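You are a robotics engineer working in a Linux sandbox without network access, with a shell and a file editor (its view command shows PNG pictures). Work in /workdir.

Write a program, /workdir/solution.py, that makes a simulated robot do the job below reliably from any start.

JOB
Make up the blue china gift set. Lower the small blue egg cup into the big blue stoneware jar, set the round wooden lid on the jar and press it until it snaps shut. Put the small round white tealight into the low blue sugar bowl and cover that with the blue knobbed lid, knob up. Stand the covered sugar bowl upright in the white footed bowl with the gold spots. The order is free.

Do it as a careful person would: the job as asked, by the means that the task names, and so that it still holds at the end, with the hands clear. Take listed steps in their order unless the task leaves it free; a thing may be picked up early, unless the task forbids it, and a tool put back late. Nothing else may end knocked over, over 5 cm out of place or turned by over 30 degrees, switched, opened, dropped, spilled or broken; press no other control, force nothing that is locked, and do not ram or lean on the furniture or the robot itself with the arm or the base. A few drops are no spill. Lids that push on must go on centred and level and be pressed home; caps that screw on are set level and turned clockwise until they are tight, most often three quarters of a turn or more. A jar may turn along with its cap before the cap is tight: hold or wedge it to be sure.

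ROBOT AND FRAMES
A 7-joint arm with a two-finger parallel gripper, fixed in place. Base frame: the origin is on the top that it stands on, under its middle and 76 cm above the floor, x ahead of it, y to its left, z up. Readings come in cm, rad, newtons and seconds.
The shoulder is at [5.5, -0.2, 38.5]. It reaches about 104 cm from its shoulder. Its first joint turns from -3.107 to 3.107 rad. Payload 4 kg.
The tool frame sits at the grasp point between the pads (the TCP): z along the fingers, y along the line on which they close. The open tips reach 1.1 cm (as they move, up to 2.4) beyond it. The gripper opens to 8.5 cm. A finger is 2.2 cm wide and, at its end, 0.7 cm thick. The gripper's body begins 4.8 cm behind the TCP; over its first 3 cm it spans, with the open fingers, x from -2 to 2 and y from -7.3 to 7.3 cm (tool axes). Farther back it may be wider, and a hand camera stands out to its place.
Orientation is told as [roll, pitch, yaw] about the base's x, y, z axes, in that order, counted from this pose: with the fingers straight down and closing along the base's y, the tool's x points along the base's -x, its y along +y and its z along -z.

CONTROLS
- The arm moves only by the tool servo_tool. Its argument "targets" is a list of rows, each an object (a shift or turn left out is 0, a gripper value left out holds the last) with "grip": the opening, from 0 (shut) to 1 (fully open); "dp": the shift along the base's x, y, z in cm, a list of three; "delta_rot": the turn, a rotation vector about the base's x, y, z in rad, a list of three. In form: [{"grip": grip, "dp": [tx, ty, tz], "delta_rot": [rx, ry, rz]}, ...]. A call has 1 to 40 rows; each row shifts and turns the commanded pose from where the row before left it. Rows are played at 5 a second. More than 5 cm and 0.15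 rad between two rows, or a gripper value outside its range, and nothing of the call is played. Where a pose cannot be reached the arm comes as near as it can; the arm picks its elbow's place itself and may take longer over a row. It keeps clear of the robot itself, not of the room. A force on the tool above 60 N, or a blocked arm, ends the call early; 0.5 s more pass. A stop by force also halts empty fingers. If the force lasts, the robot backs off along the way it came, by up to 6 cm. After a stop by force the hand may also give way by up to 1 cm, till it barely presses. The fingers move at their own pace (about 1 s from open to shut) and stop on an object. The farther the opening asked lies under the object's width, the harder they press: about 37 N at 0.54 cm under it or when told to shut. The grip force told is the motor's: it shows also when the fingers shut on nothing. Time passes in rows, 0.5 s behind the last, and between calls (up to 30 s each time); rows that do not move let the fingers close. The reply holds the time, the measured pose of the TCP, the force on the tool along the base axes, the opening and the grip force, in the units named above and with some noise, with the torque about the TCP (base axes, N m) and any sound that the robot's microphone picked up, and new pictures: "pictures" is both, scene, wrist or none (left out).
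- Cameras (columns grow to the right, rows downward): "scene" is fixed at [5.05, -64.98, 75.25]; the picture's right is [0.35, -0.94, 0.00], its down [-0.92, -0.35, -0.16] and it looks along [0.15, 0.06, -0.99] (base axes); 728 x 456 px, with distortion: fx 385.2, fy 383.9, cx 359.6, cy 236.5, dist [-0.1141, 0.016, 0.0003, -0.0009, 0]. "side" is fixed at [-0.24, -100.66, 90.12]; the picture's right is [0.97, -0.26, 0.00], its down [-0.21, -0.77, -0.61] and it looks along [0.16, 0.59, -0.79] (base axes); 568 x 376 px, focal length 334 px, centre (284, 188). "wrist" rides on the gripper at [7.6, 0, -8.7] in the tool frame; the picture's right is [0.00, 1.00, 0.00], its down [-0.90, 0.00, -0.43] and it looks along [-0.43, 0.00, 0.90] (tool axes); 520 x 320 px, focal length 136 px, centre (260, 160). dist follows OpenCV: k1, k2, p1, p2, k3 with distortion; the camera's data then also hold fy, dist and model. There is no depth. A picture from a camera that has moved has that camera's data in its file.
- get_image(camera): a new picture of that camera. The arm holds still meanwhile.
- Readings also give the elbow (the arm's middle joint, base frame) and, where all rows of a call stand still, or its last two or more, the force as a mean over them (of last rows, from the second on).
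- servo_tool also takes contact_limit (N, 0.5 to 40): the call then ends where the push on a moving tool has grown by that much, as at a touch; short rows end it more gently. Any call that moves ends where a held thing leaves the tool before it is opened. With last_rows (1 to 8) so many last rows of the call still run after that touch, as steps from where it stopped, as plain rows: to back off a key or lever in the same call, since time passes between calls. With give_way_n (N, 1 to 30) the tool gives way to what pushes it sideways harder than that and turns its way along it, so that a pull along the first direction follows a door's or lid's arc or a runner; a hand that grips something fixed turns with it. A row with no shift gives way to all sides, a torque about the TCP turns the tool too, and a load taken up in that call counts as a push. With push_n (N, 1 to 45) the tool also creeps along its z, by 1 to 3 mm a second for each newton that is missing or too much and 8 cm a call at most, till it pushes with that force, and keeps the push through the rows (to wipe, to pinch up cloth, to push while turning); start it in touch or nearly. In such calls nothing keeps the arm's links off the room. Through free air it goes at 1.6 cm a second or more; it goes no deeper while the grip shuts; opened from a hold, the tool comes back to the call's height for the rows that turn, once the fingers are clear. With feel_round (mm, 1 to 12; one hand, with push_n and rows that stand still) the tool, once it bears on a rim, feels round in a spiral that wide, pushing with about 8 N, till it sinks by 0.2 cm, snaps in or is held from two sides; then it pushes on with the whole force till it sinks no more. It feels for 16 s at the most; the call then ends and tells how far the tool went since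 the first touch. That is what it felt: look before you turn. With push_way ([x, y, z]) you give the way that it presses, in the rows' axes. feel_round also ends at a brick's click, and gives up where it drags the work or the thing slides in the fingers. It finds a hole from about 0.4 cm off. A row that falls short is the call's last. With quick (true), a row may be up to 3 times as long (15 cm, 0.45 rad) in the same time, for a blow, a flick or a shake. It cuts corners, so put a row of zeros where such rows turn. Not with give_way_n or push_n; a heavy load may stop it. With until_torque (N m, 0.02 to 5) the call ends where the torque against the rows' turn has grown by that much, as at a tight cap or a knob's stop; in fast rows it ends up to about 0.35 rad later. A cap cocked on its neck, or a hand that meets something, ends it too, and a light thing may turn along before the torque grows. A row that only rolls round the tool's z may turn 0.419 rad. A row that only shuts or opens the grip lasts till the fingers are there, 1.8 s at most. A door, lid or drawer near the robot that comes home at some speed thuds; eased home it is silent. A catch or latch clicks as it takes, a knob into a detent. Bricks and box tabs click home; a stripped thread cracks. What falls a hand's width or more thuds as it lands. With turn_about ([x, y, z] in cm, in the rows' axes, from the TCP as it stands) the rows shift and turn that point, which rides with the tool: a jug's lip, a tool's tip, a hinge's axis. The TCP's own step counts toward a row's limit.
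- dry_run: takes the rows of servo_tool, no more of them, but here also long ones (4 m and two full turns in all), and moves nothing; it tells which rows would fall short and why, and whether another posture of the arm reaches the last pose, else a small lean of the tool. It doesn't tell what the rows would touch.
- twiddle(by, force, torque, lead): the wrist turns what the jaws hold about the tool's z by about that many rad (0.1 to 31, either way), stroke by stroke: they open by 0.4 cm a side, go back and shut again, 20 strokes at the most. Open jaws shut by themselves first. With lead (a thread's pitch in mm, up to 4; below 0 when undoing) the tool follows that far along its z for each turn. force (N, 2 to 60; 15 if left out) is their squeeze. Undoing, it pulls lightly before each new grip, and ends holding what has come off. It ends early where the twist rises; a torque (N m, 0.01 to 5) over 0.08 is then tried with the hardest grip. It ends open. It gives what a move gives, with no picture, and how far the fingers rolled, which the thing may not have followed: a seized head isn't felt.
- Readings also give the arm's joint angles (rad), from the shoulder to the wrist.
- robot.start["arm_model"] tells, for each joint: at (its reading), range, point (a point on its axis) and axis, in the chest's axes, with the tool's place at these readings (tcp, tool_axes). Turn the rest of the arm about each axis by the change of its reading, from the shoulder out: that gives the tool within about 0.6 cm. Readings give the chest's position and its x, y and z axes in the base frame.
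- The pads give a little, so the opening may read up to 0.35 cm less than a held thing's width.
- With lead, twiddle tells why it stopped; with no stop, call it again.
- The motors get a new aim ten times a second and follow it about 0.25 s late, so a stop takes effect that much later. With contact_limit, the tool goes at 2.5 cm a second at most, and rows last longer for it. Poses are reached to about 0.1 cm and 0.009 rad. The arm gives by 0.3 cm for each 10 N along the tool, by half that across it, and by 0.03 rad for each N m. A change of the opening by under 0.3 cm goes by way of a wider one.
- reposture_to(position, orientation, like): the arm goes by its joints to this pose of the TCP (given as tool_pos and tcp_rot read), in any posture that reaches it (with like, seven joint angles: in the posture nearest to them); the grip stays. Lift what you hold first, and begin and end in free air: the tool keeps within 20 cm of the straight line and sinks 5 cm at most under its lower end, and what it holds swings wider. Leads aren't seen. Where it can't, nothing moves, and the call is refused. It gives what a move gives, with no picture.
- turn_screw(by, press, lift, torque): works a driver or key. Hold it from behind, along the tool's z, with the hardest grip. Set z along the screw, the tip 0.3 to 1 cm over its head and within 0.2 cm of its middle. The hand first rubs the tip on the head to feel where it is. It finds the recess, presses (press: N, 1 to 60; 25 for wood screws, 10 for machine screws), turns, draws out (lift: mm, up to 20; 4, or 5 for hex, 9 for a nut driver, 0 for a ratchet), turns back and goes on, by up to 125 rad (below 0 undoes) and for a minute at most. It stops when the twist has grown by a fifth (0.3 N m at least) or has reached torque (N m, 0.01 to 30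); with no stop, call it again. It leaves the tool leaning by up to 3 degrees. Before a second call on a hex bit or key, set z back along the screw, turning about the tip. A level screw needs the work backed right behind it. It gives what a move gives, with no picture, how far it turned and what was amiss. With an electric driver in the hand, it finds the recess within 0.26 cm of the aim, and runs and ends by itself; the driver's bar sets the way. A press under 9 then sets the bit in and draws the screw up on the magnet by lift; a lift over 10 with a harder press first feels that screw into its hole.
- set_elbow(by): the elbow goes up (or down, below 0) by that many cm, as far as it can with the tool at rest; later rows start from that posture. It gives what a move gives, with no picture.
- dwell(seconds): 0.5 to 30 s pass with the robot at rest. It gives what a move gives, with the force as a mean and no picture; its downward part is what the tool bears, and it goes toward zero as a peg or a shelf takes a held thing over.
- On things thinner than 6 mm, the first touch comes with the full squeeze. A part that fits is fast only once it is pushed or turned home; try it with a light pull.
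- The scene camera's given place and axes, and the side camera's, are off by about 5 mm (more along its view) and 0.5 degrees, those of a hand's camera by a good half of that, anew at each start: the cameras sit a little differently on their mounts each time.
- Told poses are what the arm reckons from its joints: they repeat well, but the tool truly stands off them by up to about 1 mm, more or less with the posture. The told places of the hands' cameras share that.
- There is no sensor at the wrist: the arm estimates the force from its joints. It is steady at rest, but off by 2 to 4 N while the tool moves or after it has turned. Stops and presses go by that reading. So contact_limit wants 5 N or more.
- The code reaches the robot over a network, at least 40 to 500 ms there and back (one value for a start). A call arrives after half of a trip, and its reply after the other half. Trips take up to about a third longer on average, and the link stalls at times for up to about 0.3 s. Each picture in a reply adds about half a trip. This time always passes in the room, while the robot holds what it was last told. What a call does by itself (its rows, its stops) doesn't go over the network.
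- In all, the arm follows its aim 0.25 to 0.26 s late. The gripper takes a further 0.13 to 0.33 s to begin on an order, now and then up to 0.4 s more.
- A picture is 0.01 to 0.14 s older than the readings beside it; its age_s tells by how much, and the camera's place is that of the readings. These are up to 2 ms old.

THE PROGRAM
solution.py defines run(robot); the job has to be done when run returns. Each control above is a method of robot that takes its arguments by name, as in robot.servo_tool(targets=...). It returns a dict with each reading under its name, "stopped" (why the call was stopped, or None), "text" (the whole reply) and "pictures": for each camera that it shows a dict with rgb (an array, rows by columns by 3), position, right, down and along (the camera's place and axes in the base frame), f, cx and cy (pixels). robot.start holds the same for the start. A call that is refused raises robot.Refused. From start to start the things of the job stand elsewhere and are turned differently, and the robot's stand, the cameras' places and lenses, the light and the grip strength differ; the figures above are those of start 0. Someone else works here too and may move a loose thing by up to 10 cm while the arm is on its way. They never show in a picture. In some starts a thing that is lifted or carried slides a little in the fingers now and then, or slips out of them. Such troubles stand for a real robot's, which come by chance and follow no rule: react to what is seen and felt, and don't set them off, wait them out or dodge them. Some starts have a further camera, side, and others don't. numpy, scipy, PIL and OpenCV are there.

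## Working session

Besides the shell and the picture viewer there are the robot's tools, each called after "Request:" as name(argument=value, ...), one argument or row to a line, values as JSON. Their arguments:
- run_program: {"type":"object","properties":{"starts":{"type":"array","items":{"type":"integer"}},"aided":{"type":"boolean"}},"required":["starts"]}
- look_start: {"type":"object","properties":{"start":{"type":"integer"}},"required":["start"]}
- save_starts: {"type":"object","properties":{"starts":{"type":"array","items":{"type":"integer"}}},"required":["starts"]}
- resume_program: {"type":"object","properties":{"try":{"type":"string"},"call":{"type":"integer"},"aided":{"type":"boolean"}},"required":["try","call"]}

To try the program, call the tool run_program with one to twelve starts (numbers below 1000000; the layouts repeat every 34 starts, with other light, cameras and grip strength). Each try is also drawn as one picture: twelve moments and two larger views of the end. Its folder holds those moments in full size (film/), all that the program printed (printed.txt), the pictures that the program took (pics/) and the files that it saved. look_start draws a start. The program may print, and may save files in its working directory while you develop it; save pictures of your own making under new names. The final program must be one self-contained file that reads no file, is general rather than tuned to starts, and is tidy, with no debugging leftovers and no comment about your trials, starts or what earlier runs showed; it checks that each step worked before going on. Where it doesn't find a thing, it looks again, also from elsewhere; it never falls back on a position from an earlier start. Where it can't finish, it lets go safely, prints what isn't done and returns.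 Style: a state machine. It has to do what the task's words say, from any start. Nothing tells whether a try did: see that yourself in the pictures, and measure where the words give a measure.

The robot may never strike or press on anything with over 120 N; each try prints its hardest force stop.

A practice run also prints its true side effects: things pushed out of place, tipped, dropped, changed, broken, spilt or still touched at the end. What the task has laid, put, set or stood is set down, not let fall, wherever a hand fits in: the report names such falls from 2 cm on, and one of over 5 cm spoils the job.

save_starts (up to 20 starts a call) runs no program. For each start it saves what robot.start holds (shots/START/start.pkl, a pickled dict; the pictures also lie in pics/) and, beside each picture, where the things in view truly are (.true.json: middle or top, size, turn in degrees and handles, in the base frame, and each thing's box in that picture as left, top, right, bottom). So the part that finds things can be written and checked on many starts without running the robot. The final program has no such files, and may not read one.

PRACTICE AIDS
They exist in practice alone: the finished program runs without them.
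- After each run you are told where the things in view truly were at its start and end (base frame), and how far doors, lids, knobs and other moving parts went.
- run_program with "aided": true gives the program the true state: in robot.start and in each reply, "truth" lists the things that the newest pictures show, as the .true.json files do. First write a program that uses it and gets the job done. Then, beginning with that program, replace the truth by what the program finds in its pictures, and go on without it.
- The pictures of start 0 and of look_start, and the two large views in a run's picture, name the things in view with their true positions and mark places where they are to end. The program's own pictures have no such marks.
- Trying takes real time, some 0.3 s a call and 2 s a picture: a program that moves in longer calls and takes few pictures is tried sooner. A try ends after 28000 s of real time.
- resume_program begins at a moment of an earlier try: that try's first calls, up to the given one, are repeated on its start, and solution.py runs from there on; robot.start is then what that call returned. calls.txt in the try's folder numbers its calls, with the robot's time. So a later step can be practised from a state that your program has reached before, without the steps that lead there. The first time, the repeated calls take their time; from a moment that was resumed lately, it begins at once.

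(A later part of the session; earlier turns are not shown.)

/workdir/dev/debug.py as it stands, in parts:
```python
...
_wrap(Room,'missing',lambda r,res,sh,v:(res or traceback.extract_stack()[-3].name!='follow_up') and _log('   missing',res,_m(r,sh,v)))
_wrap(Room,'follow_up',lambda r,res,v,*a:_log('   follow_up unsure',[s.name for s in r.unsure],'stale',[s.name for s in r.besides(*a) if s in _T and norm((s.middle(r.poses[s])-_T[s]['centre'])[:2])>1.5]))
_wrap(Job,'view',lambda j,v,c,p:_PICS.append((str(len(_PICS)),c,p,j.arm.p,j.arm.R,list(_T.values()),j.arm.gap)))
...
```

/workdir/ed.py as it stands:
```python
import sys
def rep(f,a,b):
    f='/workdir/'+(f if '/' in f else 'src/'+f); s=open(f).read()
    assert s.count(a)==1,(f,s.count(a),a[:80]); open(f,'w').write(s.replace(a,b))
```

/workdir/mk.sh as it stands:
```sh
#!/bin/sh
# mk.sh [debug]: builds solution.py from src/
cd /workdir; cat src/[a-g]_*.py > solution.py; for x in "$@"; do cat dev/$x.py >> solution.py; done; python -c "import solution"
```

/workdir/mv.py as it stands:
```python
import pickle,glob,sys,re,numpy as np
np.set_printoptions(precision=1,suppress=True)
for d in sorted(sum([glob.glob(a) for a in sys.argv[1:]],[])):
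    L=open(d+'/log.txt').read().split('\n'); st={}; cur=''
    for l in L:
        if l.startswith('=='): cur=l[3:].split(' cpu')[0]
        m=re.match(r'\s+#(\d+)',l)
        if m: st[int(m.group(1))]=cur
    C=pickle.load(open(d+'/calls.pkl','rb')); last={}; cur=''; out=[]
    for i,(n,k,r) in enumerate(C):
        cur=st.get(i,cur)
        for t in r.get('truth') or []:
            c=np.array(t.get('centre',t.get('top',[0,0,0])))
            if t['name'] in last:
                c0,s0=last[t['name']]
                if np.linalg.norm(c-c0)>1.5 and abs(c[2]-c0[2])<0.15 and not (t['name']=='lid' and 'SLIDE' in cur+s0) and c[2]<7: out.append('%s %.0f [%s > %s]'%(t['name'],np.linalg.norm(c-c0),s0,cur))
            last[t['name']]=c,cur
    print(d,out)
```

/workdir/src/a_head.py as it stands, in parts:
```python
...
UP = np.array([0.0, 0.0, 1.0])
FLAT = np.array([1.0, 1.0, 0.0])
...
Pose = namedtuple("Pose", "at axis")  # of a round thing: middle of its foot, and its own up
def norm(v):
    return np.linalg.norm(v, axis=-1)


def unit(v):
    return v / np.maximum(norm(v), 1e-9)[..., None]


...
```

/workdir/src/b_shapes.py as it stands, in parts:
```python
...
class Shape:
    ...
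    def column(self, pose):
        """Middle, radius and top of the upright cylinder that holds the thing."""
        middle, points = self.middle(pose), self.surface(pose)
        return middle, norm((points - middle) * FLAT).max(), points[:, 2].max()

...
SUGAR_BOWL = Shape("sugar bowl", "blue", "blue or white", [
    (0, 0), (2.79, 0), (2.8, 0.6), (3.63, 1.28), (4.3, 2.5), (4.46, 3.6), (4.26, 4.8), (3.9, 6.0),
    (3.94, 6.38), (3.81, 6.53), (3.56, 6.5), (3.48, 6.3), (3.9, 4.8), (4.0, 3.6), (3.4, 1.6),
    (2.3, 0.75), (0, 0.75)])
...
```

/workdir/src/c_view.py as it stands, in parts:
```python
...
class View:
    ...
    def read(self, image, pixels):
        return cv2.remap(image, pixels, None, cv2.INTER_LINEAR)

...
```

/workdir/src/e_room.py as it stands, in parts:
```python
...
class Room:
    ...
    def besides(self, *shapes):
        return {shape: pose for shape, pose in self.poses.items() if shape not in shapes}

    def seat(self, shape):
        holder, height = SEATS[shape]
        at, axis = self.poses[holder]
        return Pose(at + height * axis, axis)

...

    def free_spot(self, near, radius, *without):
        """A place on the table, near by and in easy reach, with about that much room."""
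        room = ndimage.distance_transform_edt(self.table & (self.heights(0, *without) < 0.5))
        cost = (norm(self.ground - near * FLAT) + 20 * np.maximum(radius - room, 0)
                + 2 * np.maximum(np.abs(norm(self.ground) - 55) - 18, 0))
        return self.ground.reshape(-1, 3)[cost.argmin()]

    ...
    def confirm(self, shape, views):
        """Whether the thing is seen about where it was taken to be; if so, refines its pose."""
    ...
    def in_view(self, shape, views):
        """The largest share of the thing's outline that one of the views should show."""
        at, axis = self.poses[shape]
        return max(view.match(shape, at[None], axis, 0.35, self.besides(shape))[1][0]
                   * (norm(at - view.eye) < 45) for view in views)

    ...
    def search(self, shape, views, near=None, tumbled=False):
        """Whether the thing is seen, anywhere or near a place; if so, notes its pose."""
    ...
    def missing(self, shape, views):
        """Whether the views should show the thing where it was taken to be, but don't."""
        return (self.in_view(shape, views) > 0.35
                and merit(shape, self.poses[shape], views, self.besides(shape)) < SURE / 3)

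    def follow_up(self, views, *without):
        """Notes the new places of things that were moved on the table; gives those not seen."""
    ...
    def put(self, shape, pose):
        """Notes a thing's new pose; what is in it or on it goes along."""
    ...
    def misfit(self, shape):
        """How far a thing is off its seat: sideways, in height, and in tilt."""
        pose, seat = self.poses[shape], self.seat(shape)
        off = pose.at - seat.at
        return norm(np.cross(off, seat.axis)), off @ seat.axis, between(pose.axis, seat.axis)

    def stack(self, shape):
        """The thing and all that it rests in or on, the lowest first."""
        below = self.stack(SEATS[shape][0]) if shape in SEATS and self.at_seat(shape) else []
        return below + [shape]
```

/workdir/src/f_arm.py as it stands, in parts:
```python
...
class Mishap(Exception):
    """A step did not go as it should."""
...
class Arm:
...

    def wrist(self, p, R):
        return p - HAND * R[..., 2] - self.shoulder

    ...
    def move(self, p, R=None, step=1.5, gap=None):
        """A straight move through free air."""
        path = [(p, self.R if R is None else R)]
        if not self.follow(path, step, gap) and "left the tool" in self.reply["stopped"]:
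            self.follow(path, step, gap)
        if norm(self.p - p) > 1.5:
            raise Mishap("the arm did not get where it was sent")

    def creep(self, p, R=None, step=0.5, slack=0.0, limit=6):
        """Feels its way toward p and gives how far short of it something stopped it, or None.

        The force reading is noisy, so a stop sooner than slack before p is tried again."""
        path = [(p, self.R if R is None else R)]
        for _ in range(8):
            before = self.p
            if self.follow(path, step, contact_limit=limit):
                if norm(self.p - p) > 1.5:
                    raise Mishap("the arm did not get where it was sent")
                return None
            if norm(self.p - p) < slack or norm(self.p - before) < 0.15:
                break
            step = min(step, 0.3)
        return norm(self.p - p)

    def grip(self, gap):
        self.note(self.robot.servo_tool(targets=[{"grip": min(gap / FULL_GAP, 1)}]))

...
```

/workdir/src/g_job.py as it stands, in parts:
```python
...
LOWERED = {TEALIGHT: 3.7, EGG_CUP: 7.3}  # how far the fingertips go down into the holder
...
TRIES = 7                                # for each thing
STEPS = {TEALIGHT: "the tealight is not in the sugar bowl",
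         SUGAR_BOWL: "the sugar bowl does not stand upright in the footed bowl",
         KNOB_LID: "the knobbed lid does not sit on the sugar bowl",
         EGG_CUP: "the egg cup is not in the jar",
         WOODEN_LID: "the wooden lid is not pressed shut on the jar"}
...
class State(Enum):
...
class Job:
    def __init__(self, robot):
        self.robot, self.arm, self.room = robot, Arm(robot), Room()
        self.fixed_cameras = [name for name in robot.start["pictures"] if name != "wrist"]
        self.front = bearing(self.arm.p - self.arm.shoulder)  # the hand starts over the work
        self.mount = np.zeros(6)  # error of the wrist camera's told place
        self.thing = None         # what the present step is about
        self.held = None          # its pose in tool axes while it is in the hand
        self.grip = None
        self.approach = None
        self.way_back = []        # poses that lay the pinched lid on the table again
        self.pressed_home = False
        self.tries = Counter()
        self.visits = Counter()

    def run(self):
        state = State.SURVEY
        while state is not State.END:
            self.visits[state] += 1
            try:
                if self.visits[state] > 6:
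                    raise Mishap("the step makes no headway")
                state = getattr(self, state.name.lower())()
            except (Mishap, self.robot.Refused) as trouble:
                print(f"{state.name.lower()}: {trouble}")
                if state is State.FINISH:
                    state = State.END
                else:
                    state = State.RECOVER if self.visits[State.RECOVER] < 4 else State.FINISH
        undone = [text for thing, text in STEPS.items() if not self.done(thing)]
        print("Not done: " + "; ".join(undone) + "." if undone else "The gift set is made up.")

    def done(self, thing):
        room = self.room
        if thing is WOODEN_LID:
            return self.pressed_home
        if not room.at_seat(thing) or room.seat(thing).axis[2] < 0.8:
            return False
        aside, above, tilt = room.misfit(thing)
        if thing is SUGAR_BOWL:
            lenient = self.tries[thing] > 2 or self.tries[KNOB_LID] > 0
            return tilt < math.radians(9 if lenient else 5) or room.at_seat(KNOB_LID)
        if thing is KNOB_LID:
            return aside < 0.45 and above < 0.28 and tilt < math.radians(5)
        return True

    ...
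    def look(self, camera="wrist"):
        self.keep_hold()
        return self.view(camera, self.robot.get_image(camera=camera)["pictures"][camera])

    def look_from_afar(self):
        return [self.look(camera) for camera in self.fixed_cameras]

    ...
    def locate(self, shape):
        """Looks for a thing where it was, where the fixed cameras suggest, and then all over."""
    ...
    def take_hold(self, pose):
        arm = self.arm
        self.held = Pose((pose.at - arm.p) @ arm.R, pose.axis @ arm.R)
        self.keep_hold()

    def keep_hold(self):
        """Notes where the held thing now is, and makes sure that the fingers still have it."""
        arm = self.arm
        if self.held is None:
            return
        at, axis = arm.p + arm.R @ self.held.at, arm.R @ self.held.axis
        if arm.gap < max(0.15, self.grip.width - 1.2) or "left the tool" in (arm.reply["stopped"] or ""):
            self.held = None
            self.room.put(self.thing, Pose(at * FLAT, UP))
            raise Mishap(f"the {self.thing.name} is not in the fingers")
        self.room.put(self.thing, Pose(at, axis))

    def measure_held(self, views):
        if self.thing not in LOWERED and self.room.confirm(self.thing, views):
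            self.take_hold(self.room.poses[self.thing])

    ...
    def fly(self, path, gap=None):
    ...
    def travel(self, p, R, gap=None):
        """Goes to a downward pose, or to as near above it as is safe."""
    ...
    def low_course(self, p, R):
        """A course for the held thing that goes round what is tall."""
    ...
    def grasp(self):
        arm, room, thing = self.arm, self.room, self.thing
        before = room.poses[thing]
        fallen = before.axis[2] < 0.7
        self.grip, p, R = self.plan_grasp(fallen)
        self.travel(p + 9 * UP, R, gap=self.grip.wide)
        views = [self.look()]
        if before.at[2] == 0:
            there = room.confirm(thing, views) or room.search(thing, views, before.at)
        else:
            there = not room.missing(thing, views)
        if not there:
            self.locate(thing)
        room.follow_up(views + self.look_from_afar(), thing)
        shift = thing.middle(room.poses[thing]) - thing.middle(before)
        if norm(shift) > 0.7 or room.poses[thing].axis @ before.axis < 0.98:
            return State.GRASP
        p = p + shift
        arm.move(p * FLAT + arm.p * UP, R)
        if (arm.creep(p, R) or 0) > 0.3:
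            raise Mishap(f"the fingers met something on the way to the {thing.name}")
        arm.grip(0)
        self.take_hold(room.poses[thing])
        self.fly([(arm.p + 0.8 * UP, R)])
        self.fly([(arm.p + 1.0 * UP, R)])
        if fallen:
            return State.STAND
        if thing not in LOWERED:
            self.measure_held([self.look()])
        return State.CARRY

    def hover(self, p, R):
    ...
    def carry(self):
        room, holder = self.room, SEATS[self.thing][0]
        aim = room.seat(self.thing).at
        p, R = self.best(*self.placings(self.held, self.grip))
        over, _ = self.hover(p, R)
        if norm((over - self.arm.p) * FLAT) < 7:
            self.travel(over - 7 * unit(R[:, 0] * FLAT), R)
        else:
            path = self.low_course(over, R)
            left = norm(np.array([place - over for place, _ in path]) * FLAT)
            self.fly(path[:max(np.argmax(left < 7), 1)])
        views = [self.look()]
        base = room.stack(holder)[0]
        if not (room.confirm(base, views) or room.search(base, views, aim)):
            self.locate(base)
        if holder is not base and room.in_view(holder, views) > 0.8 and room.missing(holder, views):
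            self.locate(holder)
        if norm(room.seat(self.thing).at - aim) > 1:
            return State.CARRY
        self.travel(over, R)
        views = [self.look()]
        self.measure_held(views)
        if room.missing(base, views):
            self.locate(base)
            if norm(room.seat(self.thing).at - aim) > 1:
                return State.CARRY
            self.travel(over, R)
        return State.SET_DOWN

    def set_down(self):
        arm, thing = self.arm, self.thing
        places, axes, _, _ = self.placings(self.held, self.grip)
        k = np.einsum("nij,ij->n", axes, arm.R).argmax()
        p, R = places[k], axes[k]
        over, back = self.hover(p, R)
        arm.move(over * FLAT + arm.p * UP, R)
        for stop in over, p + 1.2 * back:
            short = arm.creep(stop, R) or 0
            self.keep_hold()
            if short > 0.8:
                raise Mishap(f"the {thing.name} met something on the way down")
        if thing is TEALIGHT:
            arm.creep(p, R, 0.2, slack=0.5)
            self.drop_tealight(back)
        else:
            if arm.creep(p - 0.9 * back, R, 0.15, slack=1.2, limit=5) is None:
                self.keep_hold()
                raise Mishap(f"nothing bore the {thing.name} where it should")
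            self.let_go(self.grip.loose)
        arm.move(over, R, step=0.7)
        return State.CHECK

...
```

```bash
cd /workdir && rm mv.py e_tmp.py 2>/dev/null; cat > e_tmp.py <<'EOF'
from ed import rep
rep('f_arm.py','''    def creep(self, p, R=None, step=0.5, slack=0.0, limit=6):''','''    def creep(self, p, R=None, step=0.5, slack=0.0, limit=6, via=()):''')
rep('f_arm.py','''        path = [(p, self.R if R is None else R)]
        for _ in range(8):
''','''        path = [(place, self.R if R is None else R) for place in (*via, p)]
        for _ in range(8):
''')
rep('f_arm.py','''            if norm(self.p - p) < slack or norm(self.p - before) < 0.15:
                break
            step = min(step, 0.3)
''','''            if self.lost_hold() or norm(self.p - p) < slack or norm(self.p - before) < 0.15:
                break
            step, path = min(step, 0.3), path[-1:]
''')
rep('f_arm.py','''    def wrist(self, p, R):
''','''    def lost_hold(self):
        return "left the tool" in (self.reply.get("stopped") or "")

    def wrist(self, p, R):
''')
rep('f_arm.py','''and "left the tool" in self.reply["stopped"]:''','''and self.lost_hold():''')
rep('g_job.py','''        if arm.gap < max(0.15, self.grip.width - 1.2) or "left the tool" in (arm.reply["stopped"] or ""):
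            self.held = None
            self.room.put(self.thing, Pose(at * FLAT, UP))
''','''        if arm.gap < max(0.15, self.grip.width - 1.2) or arm.lost_hold():
            self.held, self.room.unsure = None, set()
            self.slipped.add(self.thing)
            self.room.put(self.thing, Pose(at * FLAT, UP))
''')
rep('g_job.py','''        self.held = Pose((pose.at - arm.p) @ arm.R, pose.axis @ arm.R)
''','''        self.held = Pose((pose.at - arm.p) @ arm.R, pose.axis @ arm.R)
        self.room.handled.add(self.thing)
''')
rep('g_job.py','''        self.keep_hold()
        self.held = None
        self.arm.grip(gap)
''','''        self.keep_hold()
        self.held, self.room.unsure = None, set()
        self.slipped.discard(self.thing)
        self.arm.grip(gap)
''')
rep('g_job.py','''        self.pressed_home = False
        self.tries''','''        self.slipped = set()      # things that fell from the fingers and were not set down since
        self.pressed_home = False
        self.tries''')
rep('g_job.py','''        undone = [text for thing, text in STEPS.items() if not self.done(thing)]
''','''        undone = [text for thing, text in STEPS.items() if not self.done(thing)]
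        undone += [f"the {thing.name} fell into its place and could not be set down anew"
                   for thing in self.slipped if self.done(thing)]
''')
rep('g_job.py','''        aside, above, tilt = room.misfit(thing)
        if thing is SUGAR_BOWL:
''','''        if thing in self.slipped and thing not in LOWERED and self.tries[thing] < TRIES:
            return False
        aside, above, tilt = room.misfit(thing)
        if thing is SUGAR_BOWL:
''')
rep('g_job.py','''        self.travel(p + 9 * UP, R, gap=self.grip.wide)
''','''        self.travel(p - 9 * R[:, 2], R, gap=self.grip.wide)
''')
rep('g_job.py','''        room.follow_up(views + self.look_from_afar(), thing)
        shift = thing.middle(room.poses[thing]) - thing.middle(before)
        if norm(shift) > 0.7 or room.poses[thing].axis @ before.axis < 0.98:
            return State.GRASP
        p = p + shift
        arm.move(p * FLAT + arm.p * UP, R)
        if (arm.creep(p, R) or 0) > 0.3:
            raise Mishap(f"the fingers met something on the way to the {thing.name}")
        arm.grip(0)
        self.take_hold(room.poses[thing])
        self.fly([(arm.p + 0.8 * UP, R)])
        self.fly([(arm.p + 1.0 * UP, R)])
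        if fallen:
            return State.STAND
        if thing not in LOWERED:
            self.measure_held([self.look()])
        return State.CARRY
''','''        shift = thing.middle(room.poses[thing]) - thing.middle(before)
        if not there or norm(shift) > 0.7 or room.poses[thing].axis @ before.axis < 0.98:
            return State.GRASP
        unseen = room.follow_up(views + self.look_from_afar(), thing)
        p = p + shift
        if (arm.creep(p, R, via=[p - 7 * R[:, 2]]) or 0) > 0.3:
            raise Mishap(f"the fingers met something on the way to the {thing.name}")
        arm.grip(0)
        self.take_hold(room.poses[thing])
        room.unsure = unseen
        self.fly([(arm.p + UP, R), (arm.p + room.way_out(thing) + 1.8 * UP, R)])
        return State.STAND if fallen else State.CARRY
''')
rep('e_room.py','''    def free_spot(self''','''    def way_out(self, shape):
        """The shift that takes a thing on the table from under the rims of its neighbours."""
        middle, radius, _ = shape.column(self.poses[shape])
        way = np.zeros(3)
        for other, pose in self.besides(shape).items():
            away = (middle - other.middle(pose)) * FLAT
            if pose.at[2] == 0 and norm(away) > 0.7 * other.radius:
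                way += unit(away) * max(radius + other.radius + 0.5 - norm(away), 0)
        return way

    def free_spot(self''')
old=open('src/g_job.py').read()
a=old.index('        if norm((over - self.arm.p) * FLAT) < 7:'); b=old.index('        return State.SET_DOWN\n')
rep('g_job.py',old[a:b],'''        if norm((over - self.arm.p) * FLAT) < 7:
            self.travel(over, R)
        else:
            self.fly(self.low_course(over, R))
        views = [self.look()]
        self.measure_held(views)
        base = room.stack(holder)[0]
        if not (room.confirm(base, views) or room.search(base, views, aim)):
            self.locate(base)
        elif holder is not base and room.in_view(holder, views) > 0.8 and room.missing(holder, views):
            self.locate(holder)
        if norm(room.seat(self.thing).at - aim) > 1:
            return State.CARRY
        if norm((over - self.arm.p) * FLAT) > 2:
            self.travel(over, R)
''')
rep('g_job.py','''        arm.move(over * FLAT + arm.p * UP, R)
        for stop in over, p + 1.2 * back:
            short = arm.creep(stop, R) or 0
            self.keep_hold()
            if short > 0.8:
                raise Mishap(f"the {thing.name} met something on the way down")
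''','''        short = arm.creep(p + 1.2 * back, R, via=[over]) or 0
        self.keep_hold()
        if short > 0.8:
            raise Mishap(f"the {thing.name} met something on the way down")
''')
EOF
python e_tmp.py && python - <<'EOF'
from ed import rep
rep('dev/debug.py',"'   follow_up unsure',[s.name for s in r.unsure]","'   follow_up unseen',[s.name for s in res]")
EOF
./mk.sh debug; grep -n "def grasp" -A32 src/g_job.py
```

```text
433:    def grasp(self):
434-        arm, room, thing = self.arm, self.room, self.thing
435-        before = room.poses[thing]
436-        fallen = before.axis[2] < 0.7
437-        self.grip, p, R = self.plan_grasp(fallen)
438-        self.travel(p - 9 * R[:, 2], R, gap=self.grip.wide)
439-        views = [self.look()]
440-        if before.at[2] == 0:
441-            there = room.confirm(thing, views) or room.search(thing, views, before.at)
442-        else:
443-            there = not room.missing(thing, views)
444-        if not there:
445-            self.locate(thing)
446-        shift = thing.middle(room.poses[thing]) - thing.middle(before)
447-        if not there or norm(shift) > 0.7 or room.poses[thing].axis @ before.axis < 0.98:
448-            return State.GRASP
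449-        unseen = room.follow_up(views + self.look_from_afar(), thing)
450-        p = p + shift
451-        if (arm.creep(p, R, via=[p - 7 * R[:, 2]]) or 0) > 0.3:
452-            raise Mishap(f"the fingers met something on the way to the {thing.name}")
453-        arm.grip(0)
454-        self.take_hold(room.poses[thing])
455-        room.unsure = unseen
456-        self.fly([(arm.p + UP, R), (arm.p + room.way_out(thing) + 1.8 * UP, R)])
457-        return State.STAND if fallen else State.CARRY
458-
459-    def hover(self, p, R):
460-        """From a pose that puts the thing down, back to where it hangs clear over its holder."""
461-        holder = SEATS[self.thing][0]
462-        back = -R[:, 2] if self.thing in LOWERED else UP
463-        rise = holder.column(self.room.poses[holder])[2] + 2 - (p + R @ self.held.at)[2]
464-        return p + back * rise / back[2], back
465-
```

```bash
cd /workdir && python - <<'EOF'
from ed import rep
rep('g_job.py','''        if not there or norm(shift) > 0.7 or room.poses[thing].axis @ before.axis < 0.98:
            return State.GRASP
''','''        if norm(shift) > 0.7 or room.poses[thing].axis @ before.axis < 0.98:
            return State.GRASP
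        if not there:
            self.travel(p - 9 * R[:, 2], R, gap=self.grip.wide)
''')
EOF
./mk.sh debug; for d in runs/018_*; do echo $d $(awk '/^==/{s=$2} /confirm/ && /sugar bowl|knobbed/ && (s=="GRASP"||s=="CARRY"){printf "%s:%s:%s ", substr(s,1,1),substr($7,1,1),$NF}' $d/log.txt); done
```

```text
runs/018_start10 C:s:0 G:s:0 G:s:4 C:s:2 G:k:0 G:k:0 C:k:3
runs/018_start11 C:s:0 G:s:0 G:s:3 C:s:0 G:k:0 G:k:0 G:k:0 C:k:6
runs/018_start12 C:s:0 G:s:0 G:s:4 C:s:2 G:k:0 G:k:0 G:k:0 C:k:2
runs/018_start2 C:s:0 G:s:0 G:s:5 C:s:2 G:k:0 G:k:0 C:k:1
runs/018_start4 C:s:0 G:s:0 G:s:4 C:s:3 G:k:0 G:k:1 C:k:3
runs/018_start5 C:s:0 G:s:0 G:s:3 G:s:0 G:s:1 C:s:1 G:k:0 G:k:1 C:k:2
runs/018_start6 C:s:0 G:s:0 G:s:4 C:s:1 G:k:0 G:k:1 C:k:2
runs/018_start7 G:s:0 G:s:4 C:s:0 G:k:0 G:k:0 C:k:2
runs/018_start8 C:s:0 G:s:0 G:s:4 C:s:1 G:k:0 G:k:0 G:k:1 G:k:0 G:k:0 C:k:2
runs/018_start9 C:s:0 G:s:0 G:s:3 C:s:0 G:k:0 G:k:1 C:k:3
```

Request:
run_program(
  starts=[13,14,15,16,17,18,19,20,21,22],
  aided=true,
)

```text
start 13: the program ran to its end; ended at 298 s after 162 calls; force stops 0; side effects: none; picture: runs/019_start13/film.png
truly, at the start (base frame, cm): blue egg cup middle [23.9, 27.1, 3.1], turned 59.0 degrees; stoneware jar middle [51.4, 9.8, 6.1], turned 87.0 degrees; tealight middle [65.4, 11.4, 0.9], turned -52.0 degrees; sugar bowl middle [78.8, 25.6, 3.3], turned 89.0 degrees; sugar bowl lid middle [62.6, 25.3, 1.8], turned -136.0 degrees; footed bowl middle [76.3, 2.2, 3.4], turned 180.0 degrees; woven basket middle [42.8, -16.9, 8.7], turned -180.0 degrees; plastic wrap middle [57.9, -16.3, 3.8]; fringed towel middle [42.5, -16.2, 2.0], its own corners [[48.6, -22.1, 2.3], [36.3, -22.2, 1.6], [36.4, -22.9, 3.7], [48.6, -22.5, 3.3]], 26%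 lying open; towel tassel middle [34.7, -10.2, 2.2]; espresso cup middle [57.9, -15.2, 3.7], turned 180.0 degrees; towel tassel middle [33.6, -14.6, 2.2]; towel tassel middle [33.7, -13.1, 2.0]; towel tassel middle [34.2, -11.4, 1.8]; towel tassel middle [33.6, -16.5, 2.2]; round wooden tray middle [42.0, -16.7, 1.1], turned 180.0 degrees
truly, at the end (base frame, cm): blue egg cup middle [52.4, 11.5, 3.5], turned 15.0 degrees; stoneware jar middle [51.4, 9.8, 6.1], turned 87.0 degrees; sugar bowl middle [76.2, 2.2, 6.3], turned 47.0 degrees; sugar bowl lid middle [75.9, 2.5, 10.7], turned -159.0 degrees; footed bowl middle [76.2, 2.2, 3.4], turned -180.0 degrees; lid middle [51.4, 9.8, 12.6], turned -175.0 degrees; driftwood lamp middle [30.7, 1.1, 4.3], turned 88.0 degrees; woven basket middle [42.8, -16.9, 8.7], turned -180.0 degrees; towel tassel middle [34.7, -10.2, 2.2]; towel tassel middle [34.2, -11.4, 1.8]; towel tassel middle [33.7, -13.1, 2.0]; fringed towel middle [42.5, -16.2, 2.0], its own corners [[48.6, -22.1, 2.3], [36.3, -22.2, 1.6], [36.4, -22.9, 3.7], [48.6, -22.5, 3.3]], 26% lying open; towel tassel middle [33.6, -14.6, 2.2]; plastic wrap middle [57.9, -16.3, 3.8]; round wooden tray middle [42.0, -16.7, 1.1], turned 180.0 degrees; towel tassel middle [33.6, -16.5, 2.2]
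truly, parts that move: lamp switch slides from 0 (shut) to 7 (open) mm: 0 at the start, 0 to 0 on the way, 0 at the end; purse flap turns from 0 (shut) to 165 (open) degrees: 165 at the start, 165 to 165 on the way, 165 at the end; right long flap turns from 0 (shut) to 150 (open) degrees: 104 at the start, 104 to 104 on the way, 104 at the end; near short flap turns from 0 (shut) to 150 (open) degrees: 104 at the start, 104 to 104 on the way, 104 at the end
The gift set is made up.

start 14: the program ran to its end; ended at 295 s after 178 calls; force stops 0; side effects: none; picture: runs/019_start14/film.png
truly, at the start (base frame, cm): blue egg cup middle [28.6, 7.1, 3.1], turned 78.0 degrees; stoneware jar middle [35.1, -30.5, 6.1], turned 131.0 degrees; tealight middle [50.6, -36.2, 0.9], turned -29.0 degrees; sugar bowl middle [56.9, -28.9, 3.3], turned -151.0 degrees; sugar bowl lid middle [49.4, -19.1, 1.8], turned -71.0 degrees; footed bowl middle [55.5, -52.3, 3.4], turned 135.0 degrees; lid middle [38.9, -10.6, 1.4], turned 135.0 degrees
truly, at the end (base frame, cm): blue egg cup middle [36.7, -29.7, 3.5], turned -42.0 degrees; stoneware jar middle [35.1, -30.5, 6.1], turned 131.0 degrees; sugar bowl middle [55.5, -52.3, 6.3], turned -171.0 degrees; sugar bowl lid middle [55.7, -52.2, 10.7], turned -116.0 degrees; footed bowl middle [55.5, -52.3, 3.4], turned 135.0 degrees; lid middle [35.1, -30.5, 12.6], turned 136.0 degrees; driftwood lamp middle [22.4, -20.9, 4.3], turned 43.0 degrees; woven basket middle [18.3, -42.2, 8.7], turned 135.0 degrees; fringed towel middle [18.6, -41.5, 2.0], its own corners [[18.8, -50.0, 2.3], [10.0, -41.4, 1.6], [9.5, -42.0, 3.7], [18.4, -50.3, 3.3]], 26% lying open; towel tassel middle [12.1, -35.4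, 2.2]; round wooden tray middle [18.0, -41.5, 1.1], turned 135.0 degrees; plastic wrap middle [29.4, -52.4, 3.8]; towel tassel middle [10.9, -36.6, 2.2]; espresso cup middle [30.3, -51.7, 3.7], turned 135.0 degrees; towel tassel middle [9.9, -37.8, 2.1]; square saucer middle [29.4, -52.4, 0.7], turned 137.0 degrees
truly, parts that move: lamp switch slides from 0 (shut) to 7 (open) mm: 0 at the start, 0 to 0 on the way, 0 at the end; purse flap turns from 0 (shut) to 165 (open) degrees: 165 at the start, 165 to 165 on the way, 165 at the end; right long flap turns from 0 (shut) to 150 (open) degrees: 104 at the start, 104 to 104 on the way, 104 at the end; far short flap turns from 0 (shut) to 150 (open) degrees: 104 at the start, 104 to 104 on the way, 104 at the end; near short flap turns from 0 (shut) to 150 (open) degrees: 104 at the start, 104 to 104 on the way, 104 at the end
The gift set is made up.

start 15: the program ran to its end; ended at 319 s after 159 calls; force stops 0; side effects: none; picture: runs/019_start15/film.png
truly, at the start (base frame, cm): blue egg cup middle [24.0, 25.7, 3.1], turned -151.0 degrees; stoneware jar middle [50.5, 10.0, 6.1], turned 106.0 degrees; tealight middle [70.1, 12.5, 0.9], turned -165.0 degrees; sugar bowl middle [76.4, 25.1, 3.3], turned 2.0 degrees; sugar bowl lid middle [54.9, 25.2, 1.8], turned 151.0 degrees; footed bowl middle [76.3, 2.3, 3.4], turned -180.0 degrees; driftwood lamp middle [30.6, 1.1, 4.3], turned 88.0 degrees; lid middle [35.0, 20.0, 1.4], turned 180.0 degrees
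truly, at the end (base frame, cm): blue egg cup middle [51.5, 11.8, 3.5], turned 167.0 degrees; stoneware jar middle [50.5, 10.0, 6.1], turned 106.0 degrees; sugar bowl middle [76.3, 2.2, 6.3], turned -13.0 degrees; sugar bowl lid middle [75.9, 2.5, 10.7], turned 121.0 degrees; footed bowl middle [76.3, 2.2, 3.4], turned -180.0 degrees; lid middle [50.5, 10.0, 12.7], turned 179.0 degrees; driftwood lamp middle [30.6, 1.1, 4.3], turned 88.0 degrees; woven basket middle [42.8, -16.9, 8.7], turned -180.0 degrees; towel tassel middle [34.7, -10.1, 2.2]; towel tassel middle [34.2, -11.3, 1.8]; towel tassel middle [33.7, -13.1, 2.0]; fringed towel middle [42.5, -16.1, 2.0], its own corners [[48.6, -22.0, 2.3], [36.3, -22.2, 1.6], [36.4, -22.9, 3.7], [48.6, -22.5, 3.3]], 26% lying open; towel tassel middle [33.6, -14.6, 2.2]; plastic wrap middle [57.9, -16.3, 3.8]; towel tassel middle [33.6, -16.5, 2.2]; round wooden tray middle [42.0, -16.6, 1.1], turned 180.0 degrees
truly, parts that move: lamp switch slides from 0 (shut) to 7 (open) mm: 0 at the start, 0 to 0 on the way, 0 at the end; purse flap turns from 0 (shut) to 165 (open) degrees: 165 at the start, 165 to 165 on the way, 165 at the end; right long flap turns from 0 (shut) to 150 (open) degrees: 104 at the start, 104 to 104 on the way, 104 at the end; near short flap turns from 0 (shut) to 150 (open) degrees: 104 at the start, 104 to 104 on the way, 104 at the end; far short flap turns from 0 (shut) to 150 (open) degrees: 104 at the start, 104 to 104 on the way, 104 at the end
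The gift set is made up.

start 16: the program ran to its end; ended at 476 s after 249 calls; force stops 0; side effects: none; picture: runs/019_start16/film.png
truly, at the start (base frame, cm): blue egg cup middle [23.1, 23.8, 3.1], turned -147.0 degrees; stoneware jar middle [46.4, 1.3, 6.1], turned -9.0 degrees; tealight middle [49.1, 12.2, 0.9], turned -63.0 degrees; sugar bowl middle [70.7, 20.3, 3.3], turned 26.0 degrees; sugar bowl lid middle [58.1, 18.1, 1.8], turned -4.0 degrees; footed bowl middle [76.3, 2.3, 3.4], turned -180.0 degrees; lid middle [35.0, 20.0, 1.4], turned 180.0 degrees; driftwood lamp middle [30.6, 1.1, 4.3], turned 88.0 degrees
truly, at the end (base frame, cm): blue egg cup middle [48.0, 2.3, 3.5], turned -110.0 degrees; stoneware jar middle [46.4, 1.3, 6.1], turned -9.0 degrees; sugar bowl middle [76.2, 2.2, 6.3], turned -1.0 degrees; sugar bowl lid middle [76.1, 2.4, 10.7], turned -25.0 degrees; footed bowl middle [76.2, 2.2, 3.4], turned 180.0 degrees; coffee mug middle [84.6, 13.1, 5.9], turned -180.0 degrees; plastic wrap middle [57.9, -16.3, 3.8]; espresso cup middle [57.9, -15.1, 3.7], turned -180.0 degrees; square saucer middle [57.8, -16.3, 0.7], turned -178.0 degrees; china coaster middle [85.6, 13.2, 0.6], turned 180.0 degrees; beaded purse middle [73.9, -15.5, 0.7], turned 177.0 degrees; woven basket middle [42.8, -16.9, 8.7], turned -180.0 degrees; smoked glass leaf dish middle [87.8, -2.4, 1.2], turned 180.0 degrees; lid middle [37.7, 19.9, 1.4], turned -166.0 degrees; fringed towel middle [42.5, -16.1, 2.0], its own corners [[48.6, -22.0, 2.3], [36.3, -22.2, 1.6], [36.4, -22.9, 3.7], [48.6, -22.5, 3.3]], 26% lying open; purse flap middle [73.1, -24.1, 1.0], turned to 165.0 degrees (shut 0.0, open 165.0)
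truly, parts that move: lamp switch slides from 0 (shut) to 7 (open) mm: 0 at the start, 0 to 0 on the way, 0 at the end; purse flap turns from 0 (shut) to 165 (open) degrees: 165 at the start, 165 to 165 on the way, 165 at the end; right long flap turns from 0 (shut) to 150 (open) degrees: 104 at the start, 104 to 104 on the way, 104 at the end; far short flap turns from 0 (shut) to 150 (open) degrees: 104 at the start, 104 to 104 on the way, 104 at the end; near short flap turns from 0 (shut) to 150 (open) degrees: 104 at the start, 104 to 104 on the way, 104 at the end; left long flap turns from 0 (shut) to 150 (open) degrees: 104 at the start, 104 to 104 on the way, 104 at the end
carry: the sugar bowl is not in the fingers
carry: the knobbed lid is not in the fingers
find: the wooden lid is not to be seen
find: the wooden lid is not to be seen
Not done: the wooden lid is not pressed shut on the jar.

start 17: the program ran to its end; ended at 465 s after 250 calls; force stops 0; side effects: none; picture: runs/019_start17/film.png
truly, at the start (base frame, cm): blue egg cup middle [14.6, 23.9, 3.1], turned 149.0 degrees; stoneware jar middle [48.9, 4.3, 6.1], turned 173.0 degrees; tealight middle [60.1, -1.2, 0.9], turned -59.0 degrees; sugar bowl middle [70.6, 16.1, 3.3], turned -166.0 degrees; sugar bowl lid middle [55.5, 24.9, 1.8], turned -7.0 degrees; footed bowl middle [76.3, 2.2, 3.4], turned 180.0 degrees; woven basket middle [42.8, -16.9, 8.7], turned -180.0 degrees; driftwood lamp middle [30.7, 1.1, 4.3], turned 88.0 degrees; towel tassel middle [34.7, -10.2, 2.2]; towel tassel middle [34.2, -11.4, 1.8]; towel tassel middle [33.7, -13.1, 2.0]; fringed towel middle [42.5, -16.2, 2.0], its own corners [[48.6, -22.1, 2.3], [36.3, -22.2, 1.6], [36.4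, -22.9, 3.7], [48.6, -22.5, 3.3]], 26% lying open; towel tassel middle [33.6, -14.6, 2.2]; towel tassel middle [33.6, -16.5, 2.2]; plastic wrap middle [57.9, -16.3, 3.8]; round wooden tray middle [42.0, -16.7, 1.1], turned 180.0 degrees
truly, at the end (base frame, cm): blue egg cup middle [48.0, 2.3, 3.5], turned 71.0 degrees; stoneware jar middle [48.9, 4.3, 6.1], turned 173.0 degrees; sugar bowl middle [76.3, 2.2, 6.3], turned -179.0 degrees; sugar bowl lid middle [76.2, 2.4, 10.7], turned -35.0 degrees; footed bowl middle [76.3, 2.2, 3.4], turned -180.0 degrees; lid middle [48.9, 4.3, 12.7], turned -178.0 degrees; driftwood lamp middle [30.7, 1.1, 4.3], turned 88.0 degrees; woven basket middle [42.8, -16.9, 8.7], turned -180.0 degrees; towel tassel middle [34.7, -10.2, 2.2]; towel tassel middle [34.2, -11.4, 1.8]; towel tassel middle [33.7, -13.1, 2.0]; fringed towel middle [42.5, -16.2, 2.0], its own corners [[48.6, -22.1, 2.3], [36.3, -22.2, 1.6], [36.4, -22.9, 3.7], [48.6, -22.5, 3.3]], 26% lying open; towel tassel middle [33.6, -14.6, 2.2]; plastic wrap middle [57.9, -16.3, 3.8]; towel tassel middle [33.6, -16.5, 2.2]; round wooden tray middle [42.0, -16.7, 1.1], turned 180.0 degrees
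truly, parts that move: lamp switch slides from 0 (shut) to 7 (open) mm: 0 at the start, 0 to 0 on the way, 0 at the end; purse flap turns from 0 (shut) to 165 (open) degrees: 165 at the start, 165 to 165 on the way, 165 at the end; right long flap turns from 0 (shut) to 150 (open) degrees: 104 at the start, 104 to 104 on the way, 104 at the end; parcel scale tare button slides from 0 (shut) to 2 (open) mm: -0 at the start, -0 to -0 on the way, -0 at the end
survey: the arm did not get where it was sent
grasp: the tealight is not in the fingers
carry: the knobbed lid is not in the fingers
carry: the egg cup is not in the fingers
The gift set is made up.

start 18: the program ran to its end; ended at 610 s after 231 calls; force stops 0; side effects: none; picture: runs/019_start18/film.png
truly, at the start (base frame, cm): blue egg cup middle [23.6, 21.8, 3.1], turned -117.0 degrees; stoneware jar middle [44.4, 2.7, 6.1], turned 0.0 degrees; tealight middle [63.1, -3.4, 0.9], turned 122.0 degrees; sugar bowl middle [68.1, 22.8, 3.3], turned -85.0 degrees; sugar bowl lid middle [51.3, 17.5, 1.8], turned -141.0 degrees; footed bowl middle [76.3, 2.2, 3.4], turned 180.0 degrees; lid middle [35.0, 20.0, 1.4], turned 180.0 degrees
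truly, at the end (base frame, cm): blue egg cup middle [43.4, 4.5, 3.5], turned -157.0 degrees; stoneware jar middle [44.4, 2.7, 6.1], turned -1.0 degrees; sugar bowl middle [76.2, 2.2, 6.3], turned -98.0 degrees; sugar bowl lid middle [76.1, 2.4, 10.7], turned -171.0 degrees; footed bowl middle [76.3, 2.2, 3.4], turned -180.0 degrees; light bulb middle [13.0, -20.0, 5.9], turned 180.0 degrees; china egg cup middle [13.0, -20.0, 2.1], turned 180.0 degrees; towel tassel middle [34.1, -21.6, 1.8]; towel tassel middle [33.7, -19.7, 2.1]; towel tassel middle [33.6, -18.2, 2.2]; towel tassel middle [33.6, -16.5, 2.2]; woven basket middle [42.8, -16.9, 8.7], turned -180.0 degrees; towel tassel middle [33.6, -14.6, 2.2]; towel tassel middle [33.7, -13.1, 2.0]; towel tassel middle [34.2, -11.4, 1.8]; towel tassel middle [34.7, -10.2, 2.2]
truly, parts that move: lamp switch slides from 0 (shut) to 7 (open) mm: 0 at the start, 0 to 0 on the way, 0 at the end; purse flap turns from 0 (shut) to 165 (open) degrees: 165 at the start, 165 to 165 on the way, 165 at the end; right long flap turns from 0 (shut) to 150 (open) degrees: 104 at the start, 104 to 104 on the way, 104 at the end; near short flap turns from 0 (shut) to 150 (open) degrees: 104 at the start, 104 to 104 on the way, 104 at the end; parcel scale tare button slides from 0 (shut) to 2 (open) mm: -0 at the start, -0 to -0 on the way, -0 at the end; far short flap turns from 0 (shut) to 150 (open) degrees: 104 at the start, 104 to 104 on the way, 104 at the end
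grasp: the egg cup is not in the fingers
check: the egg cup is not to be seen
find: the egg cup is not to be seen
Not done: the egg cup is not in the jar; the wooden lid is not pressed shut on the jar.

start 19: the program ran to its end; ended at 327 s after 177 calls; force stops 0; side effects: none; picture: runs/019_start19/film.png
truly, at the start (base frame, cm): blue egg cup middle [11.6, 24.8, 3.1], turned 121.0 degrees; stoneware jar middle [48.2, 5.1, 6.1], turned 10.0 degrees; tealight middle [60.6, 6.3, 0.9], turned 168.0 degrees; sugar bowl middle [65.9, 16.9, 3.3], turned 100.0 degrees; sugar bowl lid middle [51.3, 19.6, 1.8], turned 128.0 degrees; footed bowl middle [76.3, 2.2, 3.4], turned 180.0 degrees; lid middle [35.0, 20.0, 1.4], turned 180.0 degrees; driftwood lamp middle [30.7, 1.1, 4.3], turned 88.0 degrees
truly, at the end (base frame, cm): blue egg cup middle [48.2, 3.4, 3.5], turned 47.0 degrees; stoneware jar middle [48.2, 5.1, 6.1], turned 10.0 degrees; sugar bowl middle [76.2, 2.2, 6.3], turned 90.0 degrees; sugar bowl lid middle [76.0, 2.3, 10.7], turned 98.0 degrees; footed bowl middle [76.3, 2.2, 3.4], turned 180.0 degrees; lid middle [48.2, 5.1, 12.7], turned -177.0 degrees; lamp switch middle [33.6, 1.9, 4.7], slid to 0.0 (shut 0.0, open 0.7); driftwood lamp middle [30.7, 1.1, 4.3], turned 88.0 degrees; woven basket middle [42.8, -16.9, 8.7], turned -180.0 degrees; towel tassel middle [34.7, -10.2, 2.2]; towel tassel middle [34.2, -11.4, 1.8]; towel tassel middle [33.7, -13.1, 2.0]; fringed towel middle [42.5, -16.2, 2.0], its own corners [[48.6, -22.1, 2.3], [36.3, -22.2, 1.6], [36.4, -22.9, 3.7], [48.6, -22.5, 3.3]], 26% lying open; towel tassel middle [33.6, -14.6, 2.2]; plastic wrap middle [57.9, -16.3, 3.8]; towel tassel middle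 [33.6, -16.5, 2.2]
truly, parts that move: parcel scale tare button slides from 0 (shut) to 2 (open) mm: -0 at the start, -0 to -0 on the way, -0 at the end; lamp switch slides from 0 (shut) to 7 (open) mm: 0 at the start, 0 to 0 on the way, 0 at the end; purse flap turns from 0 (shut) to 165 (open) degrees: 165 at the start, 165 to 165 on the way, 165 at the end; right long flap turns from 0 (shut) to 150 (open) degrees: 104 at the start, 104 to 104 on the way, 104 at the end
grasp: the tealight is not in the fingers
The gift set is made up.

start 20: the program ran to its end; ended at 307 s after 168 calls; force stops 0; side effects: none; picture: runs/019_start20/film.png
truly, at the start (base frame, cm): blue egg cup middle [21.9, 24.1, 3.1], turned -4.0 degrees; stoneware jar middle [47.3, 4.1, 6.1], turned -135.0 degrees; tealight middle [59.9, 14.3, 0.9], turned -171.0 degrees; sugar bowl middle [76.2, 25.7, 3.3], turned 113.0 degrees; sugar bowl lid middle [58.2, 22.6, 1.8], turned 179.0 degrees; footed bowl middle [76.3, 2.2, 3.4], turned 180.0 degrees; woven basket middle [42.8, -16.9, 8.7], turned -180.0 degrees; towel tassel middle [33.7, -19.7, 2.1]; towel tassel middle [33.6, -18.2, 2.2]; fringed towel middle [42.5, -16.2, 2.0], its own corners [[48.6, -22.1, 2.3], [36.3, -22.2, 1.6], [36.4, -22.9, 3.7], [48.6, -22.5, 3.3]], 26% lying open; towel tassel middle [34.1, -21.6, 1.8]; towel tassel middle [33.6, -16.5, 2.2]; towel tassel middle [33.6, -14.6, 2.2]; towel tassel middle [33.7, -13.1, 2.0]; round wooden tray middle [42.0, -16.7, 1.1], turned 180.0 degrees; towel tassel middle [34.7, -10.2, 2.2]
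truly, at the end (base frame, cm): blue egg cup middle [46.6, 2.2, 3.5], turned 145.0 degrees; stoneware jar middle [47.3, 4.1, 6.1], turned -135.0 degrees; sugar bowl middle [76.3, 2.3, 6.3], turned 93.0 degrees; sugar bowl lid middle [76.2, 2.5, 10.7], turned 151.0 degrees; footed bowl middle [76.3, 2.2, 3.4], turned -180.0 degrees; lid middle [47.3, 4.1, 12.6], turned -179.0 degrees; driftwood lamp middle [30.7, 1.1, 4.3], turned 88.0 degrees; woven basket middle [42.8, -16.9, 8.7], turned -180.0 degrees; towel tassel middle [34.7, -10.2, 2.2]; towel tassel middle [34.2, -11.4, 1.8]; towel tassel middle [33.7, -13.1, 2.0]; fringed towel middle [42.5, -16.2, 2.0], its own corners [[48.6, -22.1, 2.3], [36.3, -22.2, 1.6], [36.4, -22.9, 3.7], [48.6, -22.5, 3.3]], 26% lying open; towel tassel middle [33.6, -14.6, 2.2]; towel tassel middle [33.6, -16.5, 2.2]; plastic wrap middle [57.9, -16.3, 3.8]; round wooden tray middle [42.0, -16.7, 1.1], turned 180.0 degrees
truly, parts that move: lamp switch slides from 0 (shut) to 7 (open) mm: 0 at the start, 0 to 0 on the way, 0 at the end; purse flap turns from 0 (shut) to 165 (open) degrees: 165 at the start, 165 to 165 on the way, 165 at the end; right long flap turns from 0 (shut) to 150 (open) degrees: 104 at the start, 104 to 104 on the way, 104 at the end; near short flap turns from 0 (shut) to 150 (open) degrees: 104 at the start, 104 to 104 on the way, 104 at the end; far short flap turns from 0 (shut) to 150 (open) degrees: 104 at the start, 104 to 104 on the way, 104 at the end
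The gift set is made up.

start 21: the program ran to its end; ended at 597 s after 235 calls; force stops 0; side effects: lamp was pushed out of place; picture: runs/019_start21/film.png
truly, at the start (base frame, cm): blue egg cup middle [29.6, 7.4, 3.1], turned -16.0 degrees; stoneware jar middle [41.7, -34.2, 6.1], turned -51.0 degrees; tealight middle [43.3, -48.1, 0.9], turned -138.0 degrees; sugar bowl middle [62.2, -28.1, 3.3], turned -64.0 degrees; sugar bowl lid middle [53.5, -19.8, 1.8], turned -108.0 degrees; footed bowl middle [55.5, -52.3, 3.4], turned 135.0 degrees; lid middle [38.9, -10.6, 1.4], turned 135.0 degrees
truly, at the end (base frame, cm): blue egg cup middle [43.6, -33.7, 3.5], turned -46.0 degrees; stoneware jar middle [41.7, -34.2, 6.1], turned -51.0 degrees; sugar bowl middle [55.5, -52.4, 6.3], turned -79.0 degrees; sugar bowl lid middle [55.6, -52.2, 10.7], turned -141.0 degrees; footed bowl middle [55.5, -52.4, 3.4], turned 135.0 degrees; plastic wrap middle [29.4, -52.4, 3.8]; espresso cup middle [30.3, -51.7, 3.7], turned 135.0 degrees; woven basket middle [18.3, -42.2, 8.7], turned 135.0 degrees; square saucer middle [29.4, -52.4, 0.7], turned 137.0 degrees; beaded purse middle [41.3, -63.2, 0.7], turned 132.0 degrees; fringed towel middle [18.6, -41.5, 2.0], its own corners [[18.8, -50.0, 2.3], [10.0, -41.4, 1.6], [9.5, -42.0, 3.7], [18.4, -50.3, 3.3]], 26% lying open; purse flap middle [34.7, -68.7, 1.0], turned to 165.0 degrees (shut 0.0, open 165.0); round wooden tray middle [18.0, -41.5, 1.1], turned 135.0 degrees; towel tassel middle [10.9, -36.6, 2.2]; towel tassel middle [9.9, -37.8, 2.1]; towel tassel middle [8.9, -39.4, 1.8]
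truly, parts that move: lamp switch slides from 0 (shut) to 7 (open) mm: 0 at the start, 0 to 0 on the way, 0 at the end; purse flap turns from 0 (shut) to 165 (open) degrees: 165 at the start, 165 to 165 on the way, 165 at the end; right long flap turns from 0 (shut) to 150 (open) degrees: 104 at the start, 104 to 104 on the way, 104 at the end; near short flap turns from 0 (shut) to 150 (open) degrees: 104 at the start, 104 to 104 on the way, 104 at the end; far short flap turns from 0 (shut) to 150 (open) degrees: 104 at the start, 104 to 104 on the way, 104 at the end
slide: the arm did not get where it was sent
recover: the wooden lid is not to be seen
find: the wooden lid is not to be seen
Not done: the wooden lid is not pressed shut on the jar.

start 22: the program ran to its end; ended at 325 s after 159 calls; force stops 0; side effects: none; picture: runs/019_start22/film.png
truly, at the start (base frame, cm): blue egg cup middle [16.7, 21.6, 3.1], turned 66.0 degrees; stoneware jar middle [49.8, 9.0, 6.1], turned -16.0 degrees; tealight middle [55.7, -5.3, 0.9], turned -152.0 degrees; sugar bowl middle [65.4, 16.9, 3.3], turned -88.0 degrees; sugar bowl lid middle [50.6, 22.8, 1.8], turned 97.0 degrees; footed bowl middle [76.3, 2.3, 3.4], turned -180.0 degrees
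truly, at the end (base frame, cm): blue egg cup middle [50.9, 10.4, 3.5], turned -145.0 degrees; stoneware jar middle [49.8, 9.0, 6.1], turned -16.0 degrees; sugar bowl middle [76.3, 2.3, 6.3], turned -106.0 degrees; sugar bowl lid middle [76.0, 2.5, 10.7], turned 65.0 degrees; footed bowl middle [76.3, 2.3, 3.4], turned -180.0 degrees; lid middle [49.8, 9.0, 12.7], turned -178.0 degrees; driftwood lamp middle [30.6, 1.1, 4.3], turned 88.0 degrees; towel tassel middle [34.7, -10.1, 2.2]; woven basket middle [42.8, -16.9, 8.7], turned -180.0 degrees; towel tassel middle [34.2, -11.3, 1.8]; towel tassel middle [33.7, -13.1, 2.0]; towel tassel middle [33.6, -14.6, 2.2]; fringed towel middle [42.5, -16.1, 2.0], its own corners [[48.6, -22.0, 2.3], [36.3, -22.2, 1.6], [36.4, -22.9, 3.7], [48.6, -22.5, 3.3]], 26% lying open; towel tassel middle [33.6, -16.5, 2.2]; plastic wrap middle [57.9, -16.3, 3.8]; round wooden tray middle [42.0, -16.6, 1.1], turned 180.0 degrees
truly, parts that move: lamp switch slides from 0 (shut) to 7 (open) mm: 0 at the start, 0 to 0 on the way, 0 at the end; purse flap turns from 0 (shut) to 165 (open) degrees: 165 at the start, 165 to 165 on the way, 165 at the end; right long flap turns from 0 (shut) to 150 (open) degrees: 104 at the start, 104 to 104 on the way, 104 at the end; parcel scale tare button slides from 0 (shut) to 2 (open) mm: -0 at the start, -0 to -0 on the way, -0 at the end
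The gift set is made up.
```

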